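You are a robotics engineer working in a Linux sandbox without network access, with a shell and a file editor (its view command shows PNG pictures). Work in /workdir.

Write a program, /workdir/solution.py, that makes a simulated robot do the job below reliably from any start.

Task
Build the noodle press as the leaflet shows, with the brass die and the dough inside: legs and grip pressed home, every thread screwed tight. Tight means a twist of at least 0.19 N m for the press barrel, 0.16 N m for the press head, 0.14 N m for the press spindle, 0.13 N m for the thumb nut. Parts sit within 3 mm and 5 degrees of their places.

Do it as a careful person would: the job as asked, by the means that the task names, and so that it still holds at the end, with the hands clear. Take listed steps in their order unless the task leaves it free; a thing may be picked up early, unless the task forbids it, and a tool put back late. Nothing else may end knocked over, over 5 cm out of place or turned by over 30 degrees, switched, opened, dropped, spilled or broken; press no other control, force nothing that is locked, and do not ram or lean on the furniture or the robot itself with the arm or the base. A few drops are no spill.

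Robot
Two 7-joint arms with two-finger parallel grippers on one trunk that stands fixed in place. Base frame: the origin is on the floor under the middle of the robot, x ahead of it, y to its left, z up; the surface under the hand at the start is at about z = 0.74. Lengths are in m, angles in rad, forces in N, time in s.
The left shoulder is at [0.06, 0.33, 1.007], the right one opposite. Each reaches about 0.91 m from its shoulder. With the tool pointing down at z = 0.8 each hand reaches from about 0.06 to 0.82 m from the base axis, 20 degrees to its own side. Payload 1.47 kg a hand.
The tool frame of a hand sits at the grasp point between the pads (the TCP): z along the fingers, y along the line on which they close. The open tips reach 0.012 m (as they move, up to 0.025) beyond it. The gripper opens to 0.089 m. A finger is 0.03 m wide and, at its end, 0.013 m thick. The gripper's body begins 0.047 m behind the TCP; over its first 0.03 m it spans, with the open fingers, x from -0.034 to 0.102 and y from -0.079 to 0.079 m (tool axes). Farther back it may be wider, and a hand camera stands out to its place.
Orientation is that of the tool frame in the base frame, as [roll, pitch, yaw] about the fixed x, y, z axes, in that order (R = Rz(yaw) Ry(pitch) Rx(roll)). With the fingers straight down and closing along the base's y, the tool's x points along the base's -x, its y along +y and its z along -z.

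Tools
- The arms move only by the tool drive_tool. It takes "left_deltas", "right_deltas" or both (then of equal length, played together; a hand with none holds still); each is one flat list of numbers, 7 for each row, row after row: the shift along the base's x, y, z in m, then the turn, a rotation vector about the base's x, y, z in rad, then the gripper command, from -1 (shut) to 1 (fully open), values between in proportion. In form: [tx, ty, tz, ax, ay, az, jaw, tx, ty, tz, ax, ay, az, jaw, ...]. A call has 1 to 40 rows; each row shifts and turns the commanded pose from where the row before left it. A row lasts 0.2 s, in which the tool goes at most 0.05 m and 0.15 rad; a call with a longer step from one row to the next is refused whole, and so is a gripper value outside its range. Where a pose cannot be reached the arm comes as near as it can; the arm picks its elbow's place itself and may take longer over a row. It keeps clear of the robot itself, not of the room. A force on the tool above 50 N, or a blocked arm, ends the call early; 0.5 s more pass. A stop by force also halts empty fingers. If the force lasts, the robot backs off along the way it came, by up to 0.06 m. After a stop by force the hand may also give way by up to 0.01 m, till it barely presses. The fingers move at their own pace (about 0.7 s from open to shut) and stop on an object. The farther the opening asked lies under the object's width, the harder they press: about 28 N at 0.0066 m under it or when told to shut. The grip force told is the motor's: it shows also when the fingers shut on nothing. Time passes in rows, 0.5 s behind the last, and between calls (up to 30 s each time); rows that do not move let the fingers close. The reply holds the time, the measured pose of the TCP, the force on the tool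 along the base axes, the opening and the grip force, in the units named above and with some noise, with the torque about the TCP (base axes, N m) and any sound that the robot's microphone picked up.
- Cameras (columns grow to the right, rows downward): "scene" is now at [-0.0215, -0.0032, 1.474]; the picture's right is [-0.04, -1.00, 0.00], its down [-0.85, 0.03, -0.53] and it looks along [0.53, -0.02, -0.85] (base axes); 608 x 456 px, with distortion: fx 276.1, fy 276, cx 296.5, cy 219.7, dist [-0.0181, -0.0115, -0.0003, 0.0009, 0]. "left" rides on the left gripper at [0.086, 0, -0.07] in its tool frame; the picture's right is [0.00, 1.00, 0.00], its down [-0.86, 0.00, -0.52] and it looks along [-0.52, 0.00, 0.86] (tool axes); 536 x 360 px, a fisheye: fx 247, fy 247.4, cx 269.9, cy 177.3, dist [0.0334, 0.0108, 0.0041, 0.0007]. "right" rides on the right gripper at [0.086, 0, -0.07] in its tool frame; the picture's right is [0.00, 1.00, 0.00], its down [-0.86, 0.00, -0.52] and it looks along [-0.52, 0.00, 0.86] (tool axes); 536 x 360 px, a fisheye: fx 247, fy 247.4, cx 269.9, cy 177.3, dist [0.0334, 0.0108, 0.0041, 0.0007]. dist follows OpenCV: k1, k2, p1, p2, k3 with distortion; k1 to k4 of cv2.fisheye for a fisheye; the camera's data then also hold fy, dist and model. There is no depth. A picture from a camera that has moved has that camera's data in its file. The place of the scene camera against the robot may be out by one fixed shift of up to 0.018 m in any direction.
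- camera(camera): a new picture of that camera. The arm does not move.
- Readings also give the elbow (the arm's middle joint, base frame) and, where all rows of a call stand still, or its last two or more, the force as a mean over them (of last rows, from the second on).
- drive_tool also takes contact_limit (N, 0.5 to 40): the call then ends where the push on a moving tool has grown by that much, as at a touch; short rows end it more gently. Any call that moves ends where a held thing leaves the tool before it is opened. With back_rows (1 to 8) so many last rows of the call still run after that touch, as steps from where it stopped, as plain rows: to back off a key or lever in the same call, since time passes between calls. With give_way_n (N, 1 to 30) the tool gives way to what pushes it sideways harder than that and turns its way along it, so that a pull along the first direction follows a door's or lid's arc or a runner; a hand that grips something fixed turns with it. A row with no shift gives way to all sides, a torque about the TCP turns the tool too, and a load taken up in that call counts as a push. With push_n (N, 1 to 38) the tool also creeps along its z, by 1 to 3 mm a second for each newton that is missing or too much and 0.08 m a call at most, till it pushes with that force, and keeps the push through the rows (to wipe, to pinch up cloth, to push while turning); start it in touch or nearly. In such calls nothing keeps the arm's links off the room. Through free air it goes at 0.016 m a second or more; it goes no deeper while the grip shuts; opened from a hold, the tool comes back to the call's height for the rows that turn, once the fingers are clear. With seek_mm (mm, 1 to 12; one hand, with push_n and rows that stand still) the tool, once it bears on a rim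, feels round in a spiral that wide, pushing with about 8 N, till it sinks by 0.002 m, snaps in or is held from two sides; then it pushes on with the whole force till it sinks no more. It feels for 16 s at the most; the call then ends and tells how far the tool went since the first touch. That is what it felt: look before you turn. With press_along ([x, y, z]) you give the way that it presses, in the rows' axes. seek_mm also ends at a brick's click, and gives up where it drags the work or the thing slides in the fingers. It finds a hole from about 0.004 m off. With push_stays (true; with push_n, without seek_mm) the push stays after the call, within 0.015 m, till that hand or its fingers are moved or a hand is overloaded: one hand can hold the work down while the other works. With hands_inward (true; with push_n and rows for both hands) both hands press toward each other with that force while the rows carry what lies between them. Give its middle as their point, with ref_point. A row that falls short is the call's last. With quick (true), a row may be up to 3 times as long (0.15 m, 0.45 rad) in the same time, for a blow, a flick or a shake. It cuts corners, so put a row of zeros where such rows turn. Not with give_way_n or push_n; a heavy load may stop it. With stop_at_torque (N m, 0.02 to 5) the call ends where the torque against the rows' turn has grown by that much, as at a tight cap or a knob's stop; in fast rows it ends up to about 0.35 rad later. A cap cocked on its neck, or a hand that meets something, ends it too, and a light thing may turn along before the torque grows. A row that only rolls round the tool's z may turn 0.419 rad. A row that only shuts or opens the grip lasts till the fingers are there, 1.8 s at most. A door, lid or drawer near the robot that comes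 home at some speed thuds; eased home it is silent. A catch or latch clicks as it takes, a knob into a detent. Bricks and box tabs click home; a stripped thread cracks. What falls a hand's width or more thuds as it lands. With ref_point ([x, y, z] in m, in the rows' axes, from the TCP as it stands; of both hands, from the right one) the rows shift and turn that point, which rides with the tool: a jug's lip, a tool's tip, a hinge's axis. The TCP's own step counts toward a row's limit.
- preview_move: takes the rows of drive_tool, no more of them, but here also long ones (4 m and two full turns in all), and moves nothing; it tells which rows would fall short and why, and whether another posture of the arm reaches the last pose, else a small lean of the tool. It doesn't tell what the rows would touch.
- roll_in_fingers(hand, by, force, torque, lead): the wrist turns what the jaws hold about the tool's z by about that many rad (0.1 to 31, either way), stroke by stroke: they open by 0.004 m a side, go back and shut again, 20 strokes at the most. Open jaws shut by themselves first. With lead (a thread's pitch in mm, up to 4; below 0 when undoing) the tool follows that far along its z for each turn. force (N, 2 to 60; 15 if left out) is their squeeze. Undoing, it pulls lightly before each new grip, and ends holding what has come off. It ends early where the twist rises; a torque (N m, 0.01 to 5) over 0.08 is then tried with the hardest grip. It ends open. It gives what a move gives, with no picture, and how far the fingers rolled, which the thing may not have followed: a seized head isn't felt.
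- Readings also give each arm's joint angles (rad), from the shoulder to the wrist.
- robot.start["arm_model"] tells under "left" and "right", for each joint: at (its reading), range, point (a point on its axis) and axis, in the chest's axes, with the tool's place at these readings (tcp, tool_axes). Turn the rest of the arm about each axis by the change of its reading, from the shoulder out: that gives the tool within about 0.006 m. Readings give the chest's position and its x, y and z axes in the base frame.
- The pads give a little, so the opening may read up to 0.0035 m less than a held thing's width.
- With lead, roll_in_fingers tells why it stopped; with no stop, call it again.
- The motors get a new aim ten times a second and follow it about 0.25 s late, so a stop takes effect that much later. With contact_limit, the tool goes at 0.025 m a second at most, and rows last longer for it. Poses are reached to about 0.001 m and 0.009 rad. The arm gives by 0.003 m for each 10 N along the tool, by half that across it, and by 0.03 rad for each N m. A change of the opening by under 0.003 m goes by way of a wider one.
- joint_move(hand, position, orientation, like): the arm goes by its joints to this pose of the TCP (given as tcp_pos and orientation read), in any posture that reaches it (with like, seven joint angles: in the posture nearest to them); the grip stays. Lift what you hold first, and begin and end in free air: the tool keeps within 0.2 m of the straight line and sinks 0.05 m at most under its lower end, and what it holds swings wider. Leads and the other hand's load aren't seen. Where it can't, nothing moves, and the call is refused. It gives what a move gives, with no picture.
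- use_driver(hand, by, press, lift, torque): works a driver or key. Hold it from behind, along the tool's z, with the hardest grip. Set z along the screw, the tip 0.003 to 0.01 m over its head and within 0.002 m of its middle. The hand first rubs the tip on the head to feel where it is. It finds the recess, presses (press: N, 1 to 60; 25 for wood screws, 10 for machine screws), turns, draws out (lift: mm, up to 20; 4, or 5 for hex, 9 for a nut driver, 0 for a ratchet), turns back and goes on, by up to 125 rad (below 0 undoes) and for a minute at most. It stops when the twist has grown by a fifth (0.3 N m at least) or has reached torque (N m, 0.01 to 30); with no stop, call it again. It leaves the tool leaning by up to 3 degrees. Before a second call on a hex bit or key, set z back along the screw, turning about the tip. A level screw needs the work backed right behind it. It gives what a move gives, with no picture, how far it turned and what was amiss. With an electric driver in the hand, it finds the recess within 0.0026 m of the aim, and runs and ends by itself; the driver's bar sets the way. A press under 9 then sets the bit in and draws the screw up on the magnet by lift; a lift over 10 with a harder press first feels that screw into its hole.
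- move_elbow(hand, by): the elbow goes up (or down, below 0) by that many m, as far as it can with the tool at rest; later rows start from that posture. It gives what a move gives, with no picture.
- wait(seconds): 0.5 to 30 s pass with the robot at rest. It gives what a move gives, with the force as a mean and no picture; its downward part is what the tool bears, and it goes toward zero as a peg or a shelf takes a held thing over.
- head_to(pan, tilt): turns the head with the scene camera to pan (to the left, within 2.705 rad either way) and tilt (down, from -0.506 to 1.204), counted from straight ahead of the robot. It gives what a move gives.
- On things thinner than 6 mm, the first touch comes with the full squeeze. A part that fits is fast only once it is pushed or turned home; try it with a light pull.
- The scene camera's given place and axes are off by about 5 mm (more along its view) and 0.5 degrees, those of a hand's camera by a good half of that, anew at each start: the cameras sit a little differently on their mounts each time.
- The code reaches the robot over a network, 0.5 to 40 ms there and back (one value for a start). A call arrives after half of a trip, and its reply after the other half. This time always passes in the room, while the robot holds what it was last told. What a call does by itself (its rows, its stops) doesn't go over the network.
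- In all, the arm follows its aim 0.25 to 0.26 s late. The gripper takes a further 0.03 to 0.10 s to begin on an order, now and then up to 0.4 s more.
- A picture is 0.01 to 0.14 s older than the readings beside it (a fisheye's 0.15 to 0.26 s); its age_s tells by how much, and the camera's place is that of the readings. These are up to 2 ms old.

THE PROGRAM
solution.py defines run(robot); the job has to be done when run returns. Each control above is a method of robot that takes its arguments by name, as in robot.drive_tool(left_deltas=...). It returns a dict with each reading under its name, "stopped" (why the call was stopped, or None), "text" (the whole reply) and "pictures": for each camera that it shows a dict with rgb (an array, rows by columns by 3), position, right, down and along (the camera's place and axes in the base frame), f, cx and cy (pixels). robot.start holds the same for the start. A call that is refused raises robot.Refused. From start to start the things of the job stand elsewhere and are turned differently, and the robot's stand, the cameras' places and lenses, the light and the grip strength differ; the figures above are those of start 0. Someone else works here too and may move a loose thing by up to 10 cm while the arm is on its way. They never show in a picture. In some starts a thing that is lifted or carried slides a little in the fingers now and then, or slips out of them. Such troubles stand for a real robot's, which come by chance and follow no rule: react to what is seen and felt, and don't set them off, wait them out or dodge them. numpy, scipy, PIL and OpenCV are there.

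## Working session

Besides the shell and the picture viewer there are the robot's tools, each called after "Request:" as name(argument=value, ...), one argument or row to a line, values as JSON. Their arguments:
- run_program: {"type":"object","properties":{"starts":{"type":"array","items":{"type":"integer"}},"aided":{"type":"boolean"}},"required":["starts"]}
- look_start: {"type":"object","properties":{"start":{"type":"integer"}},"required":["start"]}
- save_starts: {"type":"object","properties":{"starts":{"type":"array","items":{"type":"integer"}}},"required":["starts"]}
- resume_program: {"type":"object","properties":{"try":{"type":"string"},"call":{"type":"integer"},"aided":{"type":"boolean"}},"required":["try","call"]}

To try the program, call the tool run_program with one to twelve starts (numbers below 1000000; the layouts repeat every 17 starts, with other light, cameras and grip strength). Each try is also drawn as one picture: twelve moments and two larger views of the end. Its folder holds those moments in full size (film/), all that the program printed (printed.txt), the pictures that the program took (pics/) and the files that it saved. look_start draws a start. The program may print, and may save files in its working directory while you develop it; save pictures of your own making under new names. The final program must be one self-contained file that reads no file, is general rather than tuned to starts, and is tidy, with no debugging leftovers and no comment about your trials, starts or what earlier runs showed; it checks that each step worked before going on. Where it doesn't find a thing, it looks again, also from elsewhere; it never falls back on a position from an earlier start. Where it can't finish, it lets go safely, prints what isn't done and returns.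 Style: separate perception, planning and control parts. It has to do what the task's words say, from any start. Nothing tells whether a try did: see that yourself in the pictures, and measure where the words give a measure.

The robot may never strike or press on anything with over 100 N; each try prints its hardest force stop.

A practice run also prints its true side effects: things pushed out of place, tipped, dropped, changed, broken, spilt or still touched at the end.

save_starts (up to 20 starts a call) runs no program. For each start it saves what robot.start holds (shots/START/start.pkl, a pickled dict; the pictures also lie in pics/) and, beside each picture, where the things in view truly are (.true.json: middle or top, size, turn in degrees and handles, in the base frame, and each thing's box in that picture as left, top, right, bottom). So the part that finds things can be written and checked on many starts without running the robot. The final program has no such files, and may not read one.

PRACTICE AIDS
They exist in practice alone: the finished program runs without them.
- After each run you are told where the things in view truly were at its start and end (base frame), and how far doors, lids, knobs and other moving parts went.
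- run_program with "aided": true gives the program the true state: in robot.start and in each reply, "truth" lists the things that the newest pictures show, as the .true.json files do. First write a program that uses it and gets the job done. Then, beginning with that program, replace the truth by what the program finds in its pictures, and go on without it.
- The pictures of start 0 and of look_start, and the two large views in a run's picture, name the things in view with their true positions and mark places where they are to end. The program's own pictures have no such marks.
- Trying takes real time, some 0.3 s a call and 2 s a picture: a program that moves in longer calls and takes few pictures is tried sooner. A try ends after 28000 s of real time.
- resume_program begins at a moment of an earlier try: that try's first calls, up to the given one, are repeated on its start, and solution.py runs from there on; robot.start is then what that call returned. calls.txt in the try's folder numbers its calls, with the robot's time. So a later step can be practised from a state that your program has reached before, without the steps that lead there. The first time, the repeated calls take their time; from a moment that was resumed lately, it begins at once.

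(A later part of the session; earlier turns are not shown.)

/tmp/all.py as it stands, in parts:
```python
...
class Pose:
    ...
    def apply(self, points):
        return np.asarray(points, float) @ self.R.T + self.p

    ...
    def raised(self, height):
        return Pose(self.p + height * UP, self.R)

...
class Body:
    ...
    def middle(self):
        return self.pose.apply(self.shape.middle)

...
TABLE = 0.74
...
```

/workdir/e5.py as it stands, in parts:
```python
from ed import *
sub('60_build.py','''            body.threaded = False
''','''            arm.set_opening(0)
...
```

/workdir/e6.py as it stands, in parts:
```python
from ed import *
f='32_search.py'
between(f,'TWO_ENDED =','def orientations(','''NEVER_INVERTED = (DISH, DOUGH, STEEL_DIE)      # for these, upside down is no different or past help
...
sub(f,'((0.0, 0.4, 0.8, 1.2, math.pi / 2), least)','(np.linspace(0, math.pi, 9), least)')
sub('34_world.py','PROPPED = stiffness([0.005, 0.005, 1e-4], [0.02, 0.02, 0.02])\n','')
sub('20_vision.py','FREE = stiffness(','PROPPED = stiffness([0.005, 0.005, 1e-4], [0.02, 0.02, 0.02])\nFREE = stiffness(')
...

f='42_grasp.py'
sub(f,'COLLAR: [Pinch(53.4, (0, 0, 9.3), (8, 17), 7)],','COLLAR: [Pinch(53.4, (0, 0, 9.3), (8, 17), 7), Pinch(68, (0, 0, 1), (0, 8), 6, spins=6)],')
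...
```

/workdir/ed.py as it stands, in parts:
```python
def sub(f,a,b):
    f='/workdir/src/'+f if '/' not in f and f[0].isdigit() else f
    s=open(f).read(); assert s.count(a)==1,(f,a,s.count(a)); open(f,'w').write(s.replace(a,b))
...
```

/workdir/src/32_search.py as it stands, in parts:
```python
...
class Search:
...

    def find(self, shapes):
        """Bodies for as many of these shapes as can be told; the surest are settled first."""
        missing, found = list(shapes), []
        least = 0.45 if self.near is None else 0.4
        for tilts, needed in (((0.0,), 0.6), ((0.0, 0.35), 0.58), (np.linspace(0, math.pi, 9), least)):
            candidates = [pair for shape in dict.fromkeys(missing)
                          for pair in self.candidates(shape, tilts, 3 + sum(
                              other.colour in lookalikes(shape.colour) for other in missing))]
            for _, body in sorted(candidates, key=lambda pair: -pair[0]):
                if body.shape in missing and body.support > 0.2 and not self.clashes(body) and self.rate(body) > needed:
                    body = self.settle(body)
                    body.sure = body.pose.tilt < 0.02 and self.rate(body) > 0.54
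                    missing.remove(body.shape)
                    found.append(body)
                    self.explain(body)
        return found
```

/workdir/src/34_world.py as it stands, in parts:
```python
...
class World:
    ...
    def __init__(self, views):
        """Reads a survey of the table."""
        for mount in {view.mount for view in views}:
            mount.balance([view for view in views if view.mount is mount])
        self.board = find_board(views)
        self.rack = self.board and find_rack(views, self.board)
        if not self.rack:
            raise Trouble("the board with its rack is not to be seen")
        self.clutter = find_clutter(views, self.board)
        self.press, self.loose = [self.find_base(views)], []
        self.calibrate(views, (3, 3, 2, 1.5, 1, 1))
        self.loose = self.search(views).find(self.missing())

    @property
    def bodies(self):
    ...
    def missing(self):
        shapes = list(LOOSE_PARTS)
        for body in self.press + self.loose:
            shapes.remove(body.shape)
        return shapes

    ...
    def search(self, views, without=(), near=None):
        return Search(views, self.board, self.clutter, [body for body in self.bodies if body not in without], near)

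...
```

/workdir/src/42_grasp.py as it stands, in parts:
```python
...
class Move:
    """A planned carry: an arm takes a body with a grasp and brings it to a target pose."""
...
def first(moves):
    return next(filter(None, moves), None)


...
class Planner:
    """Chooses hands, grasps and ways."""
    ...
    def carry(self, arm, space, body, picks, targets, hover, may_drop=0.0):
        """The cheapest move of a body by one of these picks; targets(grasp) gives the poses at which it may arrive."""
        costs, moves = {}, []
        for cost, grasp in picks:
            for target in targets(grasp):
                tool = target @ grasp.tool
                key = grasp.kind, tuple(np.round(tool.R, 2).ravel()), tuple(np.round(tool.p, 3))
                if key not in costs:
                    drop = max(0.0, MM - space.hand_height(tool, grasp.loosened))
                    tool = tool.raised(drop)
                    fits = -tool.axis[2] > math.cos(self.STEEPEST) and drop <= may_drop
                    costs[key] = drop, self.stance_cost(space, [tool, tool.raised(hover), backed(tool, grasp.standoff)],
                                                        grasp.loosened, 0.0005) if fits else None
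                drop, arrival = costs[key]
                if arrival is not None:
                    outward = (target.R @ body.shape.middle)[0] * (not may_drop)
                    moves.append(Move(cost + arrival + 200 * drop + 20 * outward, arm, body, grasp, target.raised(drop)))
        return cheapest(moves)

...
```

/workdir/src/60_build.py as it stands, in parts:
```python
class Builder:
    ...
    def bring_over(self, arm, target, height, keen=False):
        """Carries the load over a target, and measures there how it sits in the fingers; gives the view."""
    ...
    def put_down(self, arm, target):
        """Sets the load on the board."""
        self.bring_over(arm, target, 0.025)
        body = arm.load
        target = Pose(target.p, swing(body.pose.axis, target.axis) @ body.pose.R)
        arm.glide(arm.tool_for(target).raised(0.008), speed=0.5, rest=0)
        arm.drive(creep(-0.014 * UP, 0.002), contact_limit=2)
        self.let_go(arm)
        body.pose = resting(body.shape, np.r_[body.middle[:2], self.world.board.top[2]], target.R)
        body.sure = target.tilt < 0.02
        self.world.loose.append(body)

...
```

```bash
cd /workdir && export OMP_NUM_THREADS=1 OPENBLAS_NUM_THREADS=1 && python3 - <<'E'
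from ed import *
sub('32_search.py','''    def find(self, shapes):
        """Bodies for as many of these shapes as can be told; the surest are settled first."""''','''    def find(self, shapes, steepest=math.pi):
        """Bodies, tilted by so much at most, for as many of these shapes as can be told; the surest come first."""''')
sub('32_search.py','''(np.linspace(0, math.pi, 9), least))''','''(np.arange(0, steepest + 0.1, math.pi / 8), least))''')
sub('34_world.py','''        self.loose = self.search(views).find(self.missing())

    @property''','''        self.loose = self.search(views).find(self.missing(), steepest=math.pi / 2)

    @property''')
sub('60_build.py','''self.bring_over(arm, target, 0.025)''','''self.bring_over(arm, target, Planner.HOVER)''')
sub('42_grasp.py','''                    outward = (target.R @ body.shape.middle)[0] * (not may_drop)
                    moves.append(Move(cost + arrival + 200 * drop + 20 * outward, arm, body, grasp, target.raised(drop)))
''','''                    middle = target.apply(body.shape.middle)
                    liking = 40 * (middle[2] - TABLE) if may_drop else 20 * (middle - target.p)[0]
                    moves.append(Move(cost + arrival + 200 * drop + liking, arm, body, grasp, target.raised(drop)))
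''')
E
cat xi.py; cat xd.py; cat xx.py; cat xw.py
```

```text
# ---- fault injection (development only)
S['limit']=2600
def plan_faults():
    n=int(os.getcwd().split('start')[-1]); rng=np.random.default_rng(n)
    S['rng']=rng; S['drops']=set(int(i) for i in rng.choice(14,4,replace=False)); S['fake']=int(rng.integers(0,14)) if n%3==0 else -1; S['tr']=-10
    log('faults',[STEPS[i].shape.name for i in sorted(S['drops'])],S['fake'])
def before_step(b,step):
    if 'rng' not in S: plan_faults()
    S['step']=STEPS.index(step)
wrapm(Builder,'carry_out',None,before_step)
def after_take(r,b,move,step):
    if S['step']==S['fake']:
        S['fake']=-1; p=b.world.press[0].pose; a=S['rng'].uniform(0,6.28)
        b.world.move_press(Pose(p.p+0.04*np.array([math.cos(a),math.sin(a),0]),yaw_turn(p.yaw+0.3))); log(now(),'!! FAKE press shift')
wrapm(Builder,'take',after_take)
_drive=Arm.drive
def drive(self,steps,**o):
    if self.load and not o and len(steps)>10 and S.get('step') in S.get('drops',()) and any(f.name=='move' for f in traceback.extract_stack()):
        S['drops'].discard(S['step']); k=int(S['rng'].integers(2,max(3,len(steps)-5)))
        while k>30: _drive(self,steps[:20]); steps=steps[20:]; k-=20
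        jaw=2*min(WIDEST,self.grasp.width+0.02)/WIDEST-1
        rows=[float(x) for i,s in enumerate(steps[:k+4]) for x in (*s,-1 if i<k else jaw)]
        name,self.load=self.load.shape.name,None
        self.act('drive_tool',**{self.hand+'_deltas':rows}); self.asked=0.0; _drive(self,still(1)); log(now(),'!! INJECTED drop',name,k,len(steps),self.pose.p)
        raise Slip(name,self.load_pose.p)
    return _drive(self,steps,**o)
Arm.drive=drive
# ---- test: dish laid off its ring; parts turned upside down; unscrewing (development only)
S['limit']=2600; S['tr']=-6
NUM=int(os.getcwd().split('start')[-1]); RNG=np.random.default_rng(NUM)
del STEPS[7:]
_ins=Builder.insert; _chk=Builder.check_fitted; _seat=World.seat_of
def insert(b,move,step):
    if step.shape is DISH:
        d=(0.005,0.009,0.016,0.024)[NUM%4]; a=math.pi/3+THIRDS[int(RNG.integers(3))]+RNG.uniform(-1,1)*(1.0 if d<0.01 else 0.12)
        old=step.seat; step.seat=old.shifted([d*math.cos(a),d*math.sin(a),0.004]); log('DISH OFF',d,a)
        try: return _ins(b,move,step)
        finally: step.seat=old
    return _ins(b,move,step)
def check_fitted(b,body,step,views):
    if step.shape is DISH:
        body.pose=b.world.seat_of(step); b.world.press.append(body); return
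    if step.shape is BARREL and NUM%2 and 'un' not in S:
        S['un']=1; raise Trouble('FAKE not seen')
    return _chk(b,body,step,views)
Builder.insert=insert; Builder.check_fitted=check_fitted
_settle=Search.settle
def settle(s,body):
    r=_settle(s,body)
    if S.get('lie') is r.shape and r.pose.tilt>0.8:
        log('  true look',r.shape.name,r.pose.axis); r.pose=end_for_end(r)
    return r
Search.settle=settle
def flip_part(b,shape):
    """really turns a part upside down, by making the program believe that it is"""
    body=b.world.loose_parts(shape)[0]; step=[s for s in ALL if s.shape is shape][0]
    b.world.confirm(body,b.look_round(body.middle)); body.pose=end_for_end(body); body.sure=True; S['lie']=shape
    conf=World.confirm; mg=globals()['measure_grip']
    def confirm(w,x,v):
        x.pose=end_for_end(x); r=conf(w,x,v); x.pose=end_for_end(x); return r
    World.confirm=confirm; globals()['measure_grip']=lambda body,grip,view,keen:grip
    try:
        for _ in range(4):
            if shape in b.world.missing(): b.seek(shape)
            body=b.world.loose_parts(shape)[0]
            if not body.sure: b.doubt(body); continue
            move=b.planner.next_move([body],step)
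            if not move or move.final or not b.approach(move): break
            b.take(move,step); b.put_down(move.arm,move.target)
            if move.target.tilt<0.1: break
    except Trouble as t: log('flip failed',t)
    World.confirm=conf; globals()['measure_grip']=mg; S['lie']=None
    for x in b.world.loose_parts(shape): b.doubt(x)
    log(now(),'!! FLIPPED',shape.name)
    b.seek(shape)
    for x in b.world.loose_parts(shape): log('   seen as',x.pose.axis,vs(x))
    move=b.fetch(step); b.free_hand(move.arm)
    b.seek(shape) if shape in b.world.missing() else b.look_round(b.world.loose_parts(shape)[0].middle)
    log(now(),'!! RIGHTED',shape.name,vs(b.world.loose_parts(shape)[0]))
ALL=[Step(NUT,BASE,(0,0,200),10.5),Step(DIE,BASE,(0,0,94),10)]
_gt=Builder.get_to_know_table
def get_to_know_table(b):
    _gt(b)
    try: flip_part(b,DIE if NUM%3 else NUT)
    except Trouble as t: log('flip test',t,traceback.format_exc())
Builder.get_to_know_table=get_to_know_table
if int(os.getcwd().split('start')[-1]) in (121,122,127):
    # ---- test: dish laid off its ring; parts turned upside down; unscrewing (development only)
    S['limit']=2600; S['tr']=-6
    NUM=int(os.getcwd().split('start')[-1]); RNG=np.random.default_rng(NUM)
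    del STEPS[7:]
    _ins=Builder.insert; _chk=Builder.check_fitted; _seat=World.seat_of
    def insert(b,move,step):
        if step.shape is DISH:
            d=(0.005,0.009,0.016,0.024)[NUM%4]; a=math.pi/3+THIRDS[int(RNG.integers(3))]+RNG.uniform(-1,1)*(1.0 if d<0.01 else 0.12)
            old=step.seat; step.seat=old.shifted([d*math.cos(a),d*math.sin(a),0.004]); log('DISH OFF',d,a)
            try: return _ins(b,move,step)
            finally: step.seat=old
        return _ins(b,move,step)
    def check_fitted(b,body,step,views):
        if step.shape is DISH:
            body.pose=b.world.seat_of(step); b.world.press.append(body); return
        if step.shape is BARREL and NUM%2 and 'un' not in S:
            S['un']=1; raise Trouble('FAKE not seen')
        return _chk(b,body,step,views)
    Builder.insert=insert; Builder.check_fitted=check_fitted
    _settle=Search.settle
    def settle(s,body):
        r=_settle(s,body)
        if S.get('lie') is r.shape and r.pose.tilt>0.8:
            log('  true look',r.shape.name,r.pose.axis); r.pose=end_for_end(r)
        return r
    Search.settle=settle
    def flip_part(b,shape):
        """really turns a part upside down, by making the program believe that it is"""
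        body=b.world.loose_parts(shape)[0]; step=[s for s in ALL if s.shape is shape][0]
        b.world.confirm(body,b.look_round(body.middle)); body.pose=end_for_end(body); body.sure=True; S['lie']=shape
        conf=World.confirm; mg=globals()['measure_grip']
        def confirm(w,x,v):
            x.pose=end_for_end(x); r=conf(w,x,v); x.pose=end_for_end(x); return r
        World.confirm=confirm; globals()['measure_grip']=lambda body,grip,view,keen:grip
        try:
            for _ in range(4):
                if shape in b.world.missing(): b.seek(shape)
                body=b.world.loose_parts(shape)[0]
                if not body.sure: b.doubt(body); continue
                move=b.planner.next_move([body],step)
                if not move or move.final or not b.approach(move): break
                b.take(move,step); b.put_down(move.arm,move.target)
                if move.target.tilt<0.1: break
        except Trouble as t: log('flip failed',t)
        World.confirm=conf; globals()['measure_grip']=mg; S['lie']=None
        for x in b.world.loose_parts(shape): b.doubt(x)
        log(now(),'!! FLIPPED',shape.name)
        b.seek(shape)
        for x in b.world.loose_parts(shape): log('   seen as',x.pose.axis,vs(x))
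        move=b.fetch(step); b.free_hand(move.arm)
        b.seek(shape) if shape in b.world.missing() else b.look_round(b.world.loose_parts(shape)[0].middle)
        log(now(),'!! RIGHTED',shape.name,vs(b.world.loose_parts(shape)[0]))
    ALL=[Step(NUT,BASE,(0,0,200),10.5),Step(DIE,BASE,(0,0,94),10)]
    _gt=Builder.get_to_know_table
    def get_to_know_table(b):
        _gt(b)
        try: flip_part(b,DIE if NUM%3 else NUT)
        except Trouble as t: log('flip test',t,traceback.format_exc())
    Builder.get_to_know_table=get_to_know_table
    
else:
    # ---- fault injection (development only)
    S['limit']=2600
    def plan_faults():
        n=int(os.getcwd().split('start')[-1]); rng=np.random.default_rng(n)
        S['rng']=rng; S['drops']=set(int(i) for i in rng.choice(14,4,replace=False)); S['fake']=int(rng.integers(0,14)) if n%3==0 else -1; S['tr']=-10
        log('faults',[STEPS[i].shape.name for i in sorted(S['drops'])],S['fake'])
    def before_step(b,step):
        if 'rng' not in S: plan_faults()
        S['step']=STEPS.index(step)
    wrapm(Builder,'carry_out',None,before_step)
    def after_take(r,b,move,step):
        if S['step']==S['fake']:
            S['fake']=-1; p=b.world.press[0].pose; a=S['rng'].uniform(0,6.28)
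            b.world.move_press(Pose(p.p+0.04*np.array([math.cos(a),math.sin(a),0]),yaw_turn(p.yaw+0.3))); log(now(),'!! FAKE press shift')
    wrapm(Builder,'take',after_take)
    _drive=Arm.drive
    def drive(self,steps,**o):
        if self.load and not o and len(steps)>10 and S.get('step') in S.get('drops',()) and any(f.name=='move' for f in traceback.extract_stack()):
            S['drops'].discard(S['step']); k=int(S['rng'].integers(2,max(3,len(steps)-5)))
            while k>30: _drive(self,steps[:20]); steps=steps[20:]; k-=20
            jaw=2*min(WIDEST,self.grasp.width+0.02)/WIDEST-1
            rows=[float(x) for i,s in enumerate(steps[:k+4]) for x in (*s,-1 if i<k else jaw)]
            name,self.load=self.load.shape.name,None
            self.act('drive_tool',**{self.hand+'_deltas':rows}); self.asked=0.0; _drive(self,still(1)); log(now(),'!! INJECTED drop',name,k,len(steps),self.pose.p)
            raise Slip(name,self.load_pose.p)
        return _drive(self,steps,**o)
    Arm.drive=drive
    
# ---- logging wrapper
REC=[]; TRUTH={}; S=dict(b=None,n=0)
def now(): return '%4.0f'%S['b'].link.readings['time']
def note_truth(r):
    for t in r.get('truth') or ():
        k=t['name']
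        if k=='press leg':
            old=[u for u in TRUTH.get(k,[]) if np.linalg.norm(np.array(u['centre'])-t['centre'])>0.02]; TRUTH[k]=(old+[t])[-5:]
        else: TRUTH[k]=[t]
def vs(body,pose=None):
    pose=pose or body.pose; sh=body.shape
    ts=[t for k,l in TRUTH.items() if NAMES.get(k) is sh for t in l]
    if not ts: return ''
    def err(t):
        yaw=math.radians(t['yaw'])+math.pi/2*(sh in (BASE,COLLAR))
        if sh is COLLAR: return pose.p-(np.array(t['centre'])-yaw_turn(yaw)@((sh.low+sh.high)/2))
        return pose.apply((sh.low+sh.high)/2)-t['centre']
    t=min(ts,key=lambda t:np.linalg.norm(err(t))); s=f"err{(err(t)*1e3).round(1)} tilt {math.degrees(pose.tilt):.0f}/{t['tilt']}"
    if sh.period: s+=f" dyaw {math.degrees(wrap(pose.yaw-math.radians(t['yaw'])-math.pi/2*(sh in (BASE,COLLAR)),sh.period)):.1f}"
    return s
def snap(b): return (b.shape.name,b.pose.p.copy(),b.pose.R.copy(),b.sure)
def wsnap():
    w=S['b'].world
    return w and dict(board=snap(w.board),rack=snap(w.rack),press=[snap(b) for b in w.press],loose=[snap(b) for b in w.loose])
def dump():
    w=S['b'].world
    pickle.dump(dict(rec=REC,clutter=w and w.clutter,mounts={a.hand:(a.mount.fix.p,a.mount.fix.R,a.mount.green) for a in S['b'].arms}),open('rec.pkl','wb'))
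def wrapm(cls,name,after=None,before=None):
    f=getattr(cls,name)
    def g(*a,**k):
        if before: before(*a,**k)
        r=f(*a,**k)
        if after: after(r,*a,**k)
        return r
    setattr(cls,name,g)
def after_call(r,link,control,**k):
    S['n']+=1; note_truth(r)
    if r.get('time',0)>S.get('limit',1700): raise SystemExit('dev time limit')
    if control=='camera': S['pic']=r['pictures'][k['camera']]; return
    h=k.get('hand') or ('left' if 'left_deltas' in k else 'right'); o={x:y for x,y in k.items() if x not in('left_deltas','right_deltas','hand','position','orientation','like')}
    txt=' | '.join(x for x in said(r).split(' | ') if x.strip())
    if o or txt: log('     ',now(),'#%d'%S['n'],control[:5],h[0],o,'p',np.array(r[h+'_tcp_pos']).round(4).tolist(),'F',r[h+'_contact_force'],'w',r[h+'_opening'],txt.replace('the force on the tool changed by as much as was asked','touch')[:230])
wrapm(Link,'call',after_call)
def after_look(v,arm):
    v.n=len(REC); p=dict(S['pic']); p['rgb']=cv2.imencode('.png',p['rgb'])[1]
    REC.append(dict(hand=arm.hand,pic=p,p=v.tool.p,R=v.tool.R,opening=v.opening,truth=[t for l in TRUTH.values() for t in l],world=wsnap(),load=arm.load and (arm.load.shape.name,arm.load_pose.p,arm.load_pose.R),time=S['b'].link.readings['time'],where=[f.name for f in traceback.extract_stack()[-7:-2]]))
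wrapm(Arm,'look',after_look)
N=lambda views:'v'+','.join(str(v.n) for v in views) if len(views)<5 else f'v{views[0].n}..{views[-1].n}'
def after_find(r,s,shapes):
    log('  ',now(),'FIND',N(s.views),[x.name for x in shapes] if len(shapes)<5 else len(shapes),'->',len(r))
    for b in r:
        if len(r)<5 or not b.sure: log('       ',b.shape.name,'s%.2f'%b.support,b.middle,'sure' if b.sure else '',vs(b))
wrapm(Search,'find',after_find)
wrapm(World,'confirm',lambda r,w,b,v:(len(v)<5 or not r) and log('  ',now(),'confirm',N(v),b.shape.name,r,'s%.2f'%b.support,vs(b)))
wrapm(World,'locate_press',lambda r,w,v,h=():log('  ',now(),'press',N(v),r,'s%.2f'%w.press[0].support,vs(w.press[0])))
wrapm(World,'measure_fitted',lambda r,w,b,st,v:log('  ',now(),'fitted',N(v),b.shape.name,'s%.2f shown %.0f'%(r.support,r.shown),'dz%.1f'%((r.middle-b.middle)[2]*1e3),'tilt%.0f'%math.degrees(r.pose.tilt),vs(r)))
wrapm(World,'measure_turn',lambda r,w,b,v,o:log('  ',now(),'turn',N(v),b.shape.name,vs(b)))
def dpose(a,b): return '%s %s'%(((a.p-b.p)*1e3).round(1),np.degrees(rotvec(a.R@b.R.T)).round(1))
_mg=measure_grip; _bf=best_fit
def best_fit(*a,**k):
    r=_bf(*a,**k); S.setdefault('fits',[]).append(r); return r
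def measure_grip(body,grip,view,keen):
    S['fits']=[]; g=_mg(body,grip,view,keen); f=max(S['fits'],key=lambda f:f.support)
    log('  ',now(),'held',N([view]),'s%.2f'%f.support,dpose(view.tool.inverse()@f.pose,grip),'nom',vs(Body(body.shape,view.tool@grip)),*(('SLID',vs(Body(body.shape,view.tool@g))) if g is not grip else ()))
    return g
wrapm(World,'calibrate',lambda r,w,v,*a:log('  ',now(),'cal',*[f"{(a.mount.fix.p*1e3).round(1)}" for a in S['b'].arms],vs(w.press[0])))
def before_approach(b,m):
    g=m.grasp; log(now(),'#%d'%S['n'],'==',m.body.shape.name,m.arm.hand,'final' if m.final else 'RELAY','c%.1f'%m.cost,'lean%.0f'%math.degrees(g.lean),'depth%.0f aside%.0f'%(g.kind[3]*1e3,g.kind[4]*1e3),m.body.middle,'->',m.target.p,'real %.0f'%(time.time()-T0))
wrapm(Builder,'approach',None,before_approach)
wrapm(Builder,'close_on',lambda r,b,m:log('  ',now(),'closed w%.1f'%(m.arm.opening*1e3),'grip',((m.arm.grip.p-m.grasp.tool.inverse().p)*1e3).round(1)))
wrapm(Builder,'carry_out',lambda *a:dump())
_print=print
def print(*a):
    log(now(),'!!',*a); _print(*a); S['tr']=S.get('tr',0)+1
    if S['tr']>4: raise SystemExit('dev trouble limit')
def run(robot):
    S['b']=b=Builder(robot); note_truth(robot.start)
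    try: b.build()
    except BaseException: log(traceback.format_exc()); _print('CRASH')
    finally: dump(); log('END',now(),'real %.0f'%(time.time()-T0))
wrapm(World,'measure_dish',lambda r,w,v:log('  ',now(),'DISH',N(v),'s%.2f'%r.support,((r.middle-w.fitted(DISH).middle)*1e3).round(1),vs(r)))
wrapm(Planner,'push_on',lambda r,p,d,away:log('  ',now(),'PUSH',r[0].hand,away,r[1][2].p-r[1][1].p,r[1][1].axis))
_sc=Builder.stand_clear
_co=Builder.carry_out
def _carry(b,step):
    try: _co(b,step)
    except Exception: log(traceback.format_exc()); raise
Builder.carry_out=_carry
```

```bash
cd /workdir && cat src/50_arm.py; sed -n 100,135p src/42_grasp.py
```

```text
# ======================================================================================
# CONTROL
# ======================================================================================

WIDEST = 0.089
LOAD_GONE = "left the tool"     # the words by which a reply tells of a slip


class Refusal(Trouble):
    """The robot refused a call, and nothing moved."""


class Slip(Trouble):
    """A part has left the fingers."""

    def __init__(self, name, place):
        super().__init__(f"the {name} slipped out of the fingers")
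        self.place = place


class Lost(Trouble):
    """A part cannot be found any more."""


def still(rows):
    return [np.zeros(6)] * rows


def creep(shift, step):
    """Rows of at most that length along a straight line."""
    count = max(1, math.ceil(np.linalg.norm(shift) / step))
    return [np.r_[np.asarray(shift) / count, 0, 0, 0]] * count


class Link:
    """The robot, with its newest readings."""

    def __init__(self, robot):
        self.robot, self.readings = robot, robot.start

    def call(self, control, **arguments):
        try:
            reply = getattr(self.robot, control)(**arguments)
        except self.robot.Refused as refusal:
            raise Refusal(f"{control} was refused: {refusal}") from refusal
        if "time" in reply:
            self.readings = reply
        return reply


class Arm:
    """One arm with its gripper and camera."""

    def __init__(self, link, hand):
        self.link, self.hand = link, hand
        self.kinematics = Kinematics(link.robot.start, hand)
        self.mount = Mount()
        self.aim = self.pose           # the commanded pose, as far as it is known
        self.asked = self.opening      # the opening that the fingers were last told
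        self.load = None               # the body in the fingers
        self.grip = None               # its pose in the tool frame
        self.snapped = False           # whether a snap was heard since the load was taken
        self.grasp = None              # the grasp by which it was taken
        self.side = 1 if hand == "left" else -1
        self.parking = Pose([0.33, 0.38 * self.side, 1.12], pointing_down(math.pi))
        self.parked_angles = self.kinematics.solve(self.parking)

    def read(self, name):
        return np.array(self.link.readings[f"{self.hand}_{name}"], float)

    @property
    def pose(self):
        return Pose(self.read("tcp_pos"), Rotation.from_euler("xyz", self.read("orientation")).as_matrix())

    @property
    def opening(self):
        return float(self.read("opening"))

    @property
    def angles(self):
        return self.read("joint angles")

    @property
    def parked(self):
        return np.linalg.norm(self.pose.p - self.parking.p) < 0.03

    @property
    def load_pose(self):
        return self.pose @ self.grip

    def tool_for(self, pose):
        """The tool's pose at which the load has this one."""
        return pose @ self.grip.inverse()

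    def act(self, control, **arguments):
        """Makes a call that moves this arm; gives the reason of a stop, or None."""
        reply = self.link.call(control, **arguments)
        self.aim = self.pose
        self.snapped |= "snap" in reply["text"].partition("heard:")[2].partition("\n")[0]
        if self.load and (LOAD_GONE in (reply["stopped"] or "") or self.opening < self.grasp.width - 0.006):
            name, self.load = self.load.shape.name, None
            raise Slip(name, self.load_pose.p)
        return reply["stopped"]

    def drive(self, steps, **options):
        """Plays rows of (shift, turn); gives the reason of a stop, or None."""
        jaw = float(np.clip(2 * self.asked / WIDEST - 1, -1, 1))
        for first in range(0, len(steps), 40):
            rows = [float(value) for step in steps[first:first + 40] for value in (*step, jaw)]
            stopped = self.act("drive_tool", **{f"{self.hand}_deltas": rows}, **options)
            if stopped:
                return stopped
        return None

    def steps_through(self, poses, speed=1.0):
        """Rows along straight legs through these poses, starting and ending gently."""
        poses = [self.aim] + list(poses)
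        shifts = [b.p - a.p for a, b in zip(poses, poses[1:])]
        turns = [rotvec(b.R @ a.R.T) for a, b in zip(poses, poses[1:])]
        marks = np.r_[0, np.cumsum([max(np.linalg.norm(s) / 0.047, np.linalg.norm(t) / 0.14, 1e-6) / speed
                                    for s, t in zip(shifts, turns)])]
        ramp = int(np.clip(math.ceil(2.2 * math.sqrt(marks[-1] * speed)), 1, 4))
        pace = np.convolve(np.ones(math.ceil(marks[-1])), np.hanning(ramp + 2)[1:-1])
        steps, last = [], poses[0]
        for mark in np.cumsum(pace) / pace.sum() * marks[-1]:
            leg = min(np.searchsorted(marks, mark, "right"), len(shifts)) - 1
            share = (mark - marks[leg]) / (marks[leg + 1] - marks[leg])
            pose = Pose(poses[leg].p + share * shifts[leg], turn(share * turns[leg]) @ poses[leg].R)
            steps.append(np.r_[pose.p - last.p, rotvec(pose.R @ last.R.T)])
            last = pose
        return steps

    def glide(self, *poses, speed=1.0, rest=1):
        """Moves through these poses in free air."""
        stopped = self.drive(self.steps_through(poses, speed) + still(rest))
        if stopped and LOAD_GONE in stopped:        # a slip that is known already may be told once more
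            stopped = self.drive(self.steps_through(poses, speed) + still(rest))
        if stopped:
            raise Trouble(f"the {self.hand} arm met something: {stopped}")
        # Each move ends a little off its aim, by chance; only a larger miss is a lasting one.
        miss = self.pose.p - poses[-1].p
        if np.linalg.norm(miss) < 0.002:
            self.aim = self.pose.shifted(-miss / 2)

    def swing_to(self, pose, angles):
        """Goes to a pose by the joints, which also puts the elbow back up."""
        stopped = self.act("joint_move", hand=self.hand, position=pose.p.tolist(), like=angles.tolist(),
                           orientation=Rotation.from_matrix(pose.R).as_euler("xyz").tolist())
        if stopped:
            raise Trouble(f"the {self.hand} arm met something: {stopped}")

    def roll(self, angle, pitch, torque):
        """Turns the load about the tool's axis, stroke by stroke; gives the angle rolled and the reason of a stop."""
        stopped = self.act("roll_in_fingers", hand=self.hand, by=angle, force=20, torque=torque,
                           lead=math.copysign(pitch, angle))
        self.asked = self.opening
        rolled = re.search(r"fingers rolled: (\S+)", self.link.readings["text"])
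        return abs(float(rolled.group(1))) if rolled else 0.0, stopped

    def set_opening(self, width):
        self.asked = float(np.clip(width, 0, WIDEST))
        self.drive(still(1))

    def look(self):
        picture = self.link.call("camera", camera=self.hand)["pictures"][self.hand]
        return View(picture, self.pose, self.opening, self.mount)


    STEEPEST = 1.08     # the tool's greatest angle from straight down
    HOVER = 0.02        # a carried part is looked at so far over its seat's entry
    ALL_TURNS = np.arange(24) * math.pi / 12

    def __init__(self, world, arms):
        self.world, self.arms = world, arms
        self.failures = []      # tool poses at which a grasp went wrong
        self.shortfalls = []    # (kinematics, tool pose) where an arm stopped short

    def space(self, arm, without=None, other_parked=True):
        other = next(other for other in self.arms if other is not arm)
        return Space(self.world, arm, other, other.parked_angles if other_parked else other.angles, without)

    def stance_cost(self, space, poses, opening, least_gap):
        """The cost of coming to the first of these tool poses from the others; None where the arm cannot."""
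        apart = np.linalg.norm((poses[0].p - space.other_hand)[:2])
        barred = any(kinematics is space.kinematics and np.linalg.norm(tool.p - pose.p) < 0.04 and tool.axis @ pose.axis > 0.95
                     for (kinematics, tool), pose in itertools.product(self.shortfalls, poses))
        angles = space.kinematics.solve(poses[0]) if apart > 0.2 and not barred else None
        gap = -1.0 if angles is None else min(space.hand_gap(pose, opening) for pose in poses)
        if gap < least_gap:
            return None
        postures = [angles] + [space.kinematics.solve(pose, angles) for pose in poses[1:]]
        if any(posture is None or space.arm_gap(posture) < 0.01 for posture in postures):
            return None
        trunk = min(map(space.trunk_gap, postures))
        if trunk < 0:
            return None
        elbow = max(0.0, 1.4 - min(posture[3] for posture in postures)) + 3 * max(0.0, angles[3] - 2.75)
        wrist = sum(0.05 * angles[[4, 6]] ** 2 + 0.01 * angles[[4, 6]] ** 4) + math.acos(min(1.0, -poses[0].axis[2]))
        failed = sum(np.linalg.norm(tool.p - poses[0].p) < 0.02 and np.linalg.norm(rotvec(tool.R.T @ poses[0].R)) < 0.6
                     for tool in self.failures)
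        crowding = 3 * (1 - min(gap, 0.012) / 0.012) ** 2 + 3 * max(0.0, 0.3 - apart) + 30 * max(0.0, 0.04 - trunk)
        return crowding + elbow + wrist + 2 * failed

    def deepest(self, space, body, own, pinch, spin, flip, lean, aside, room):
```

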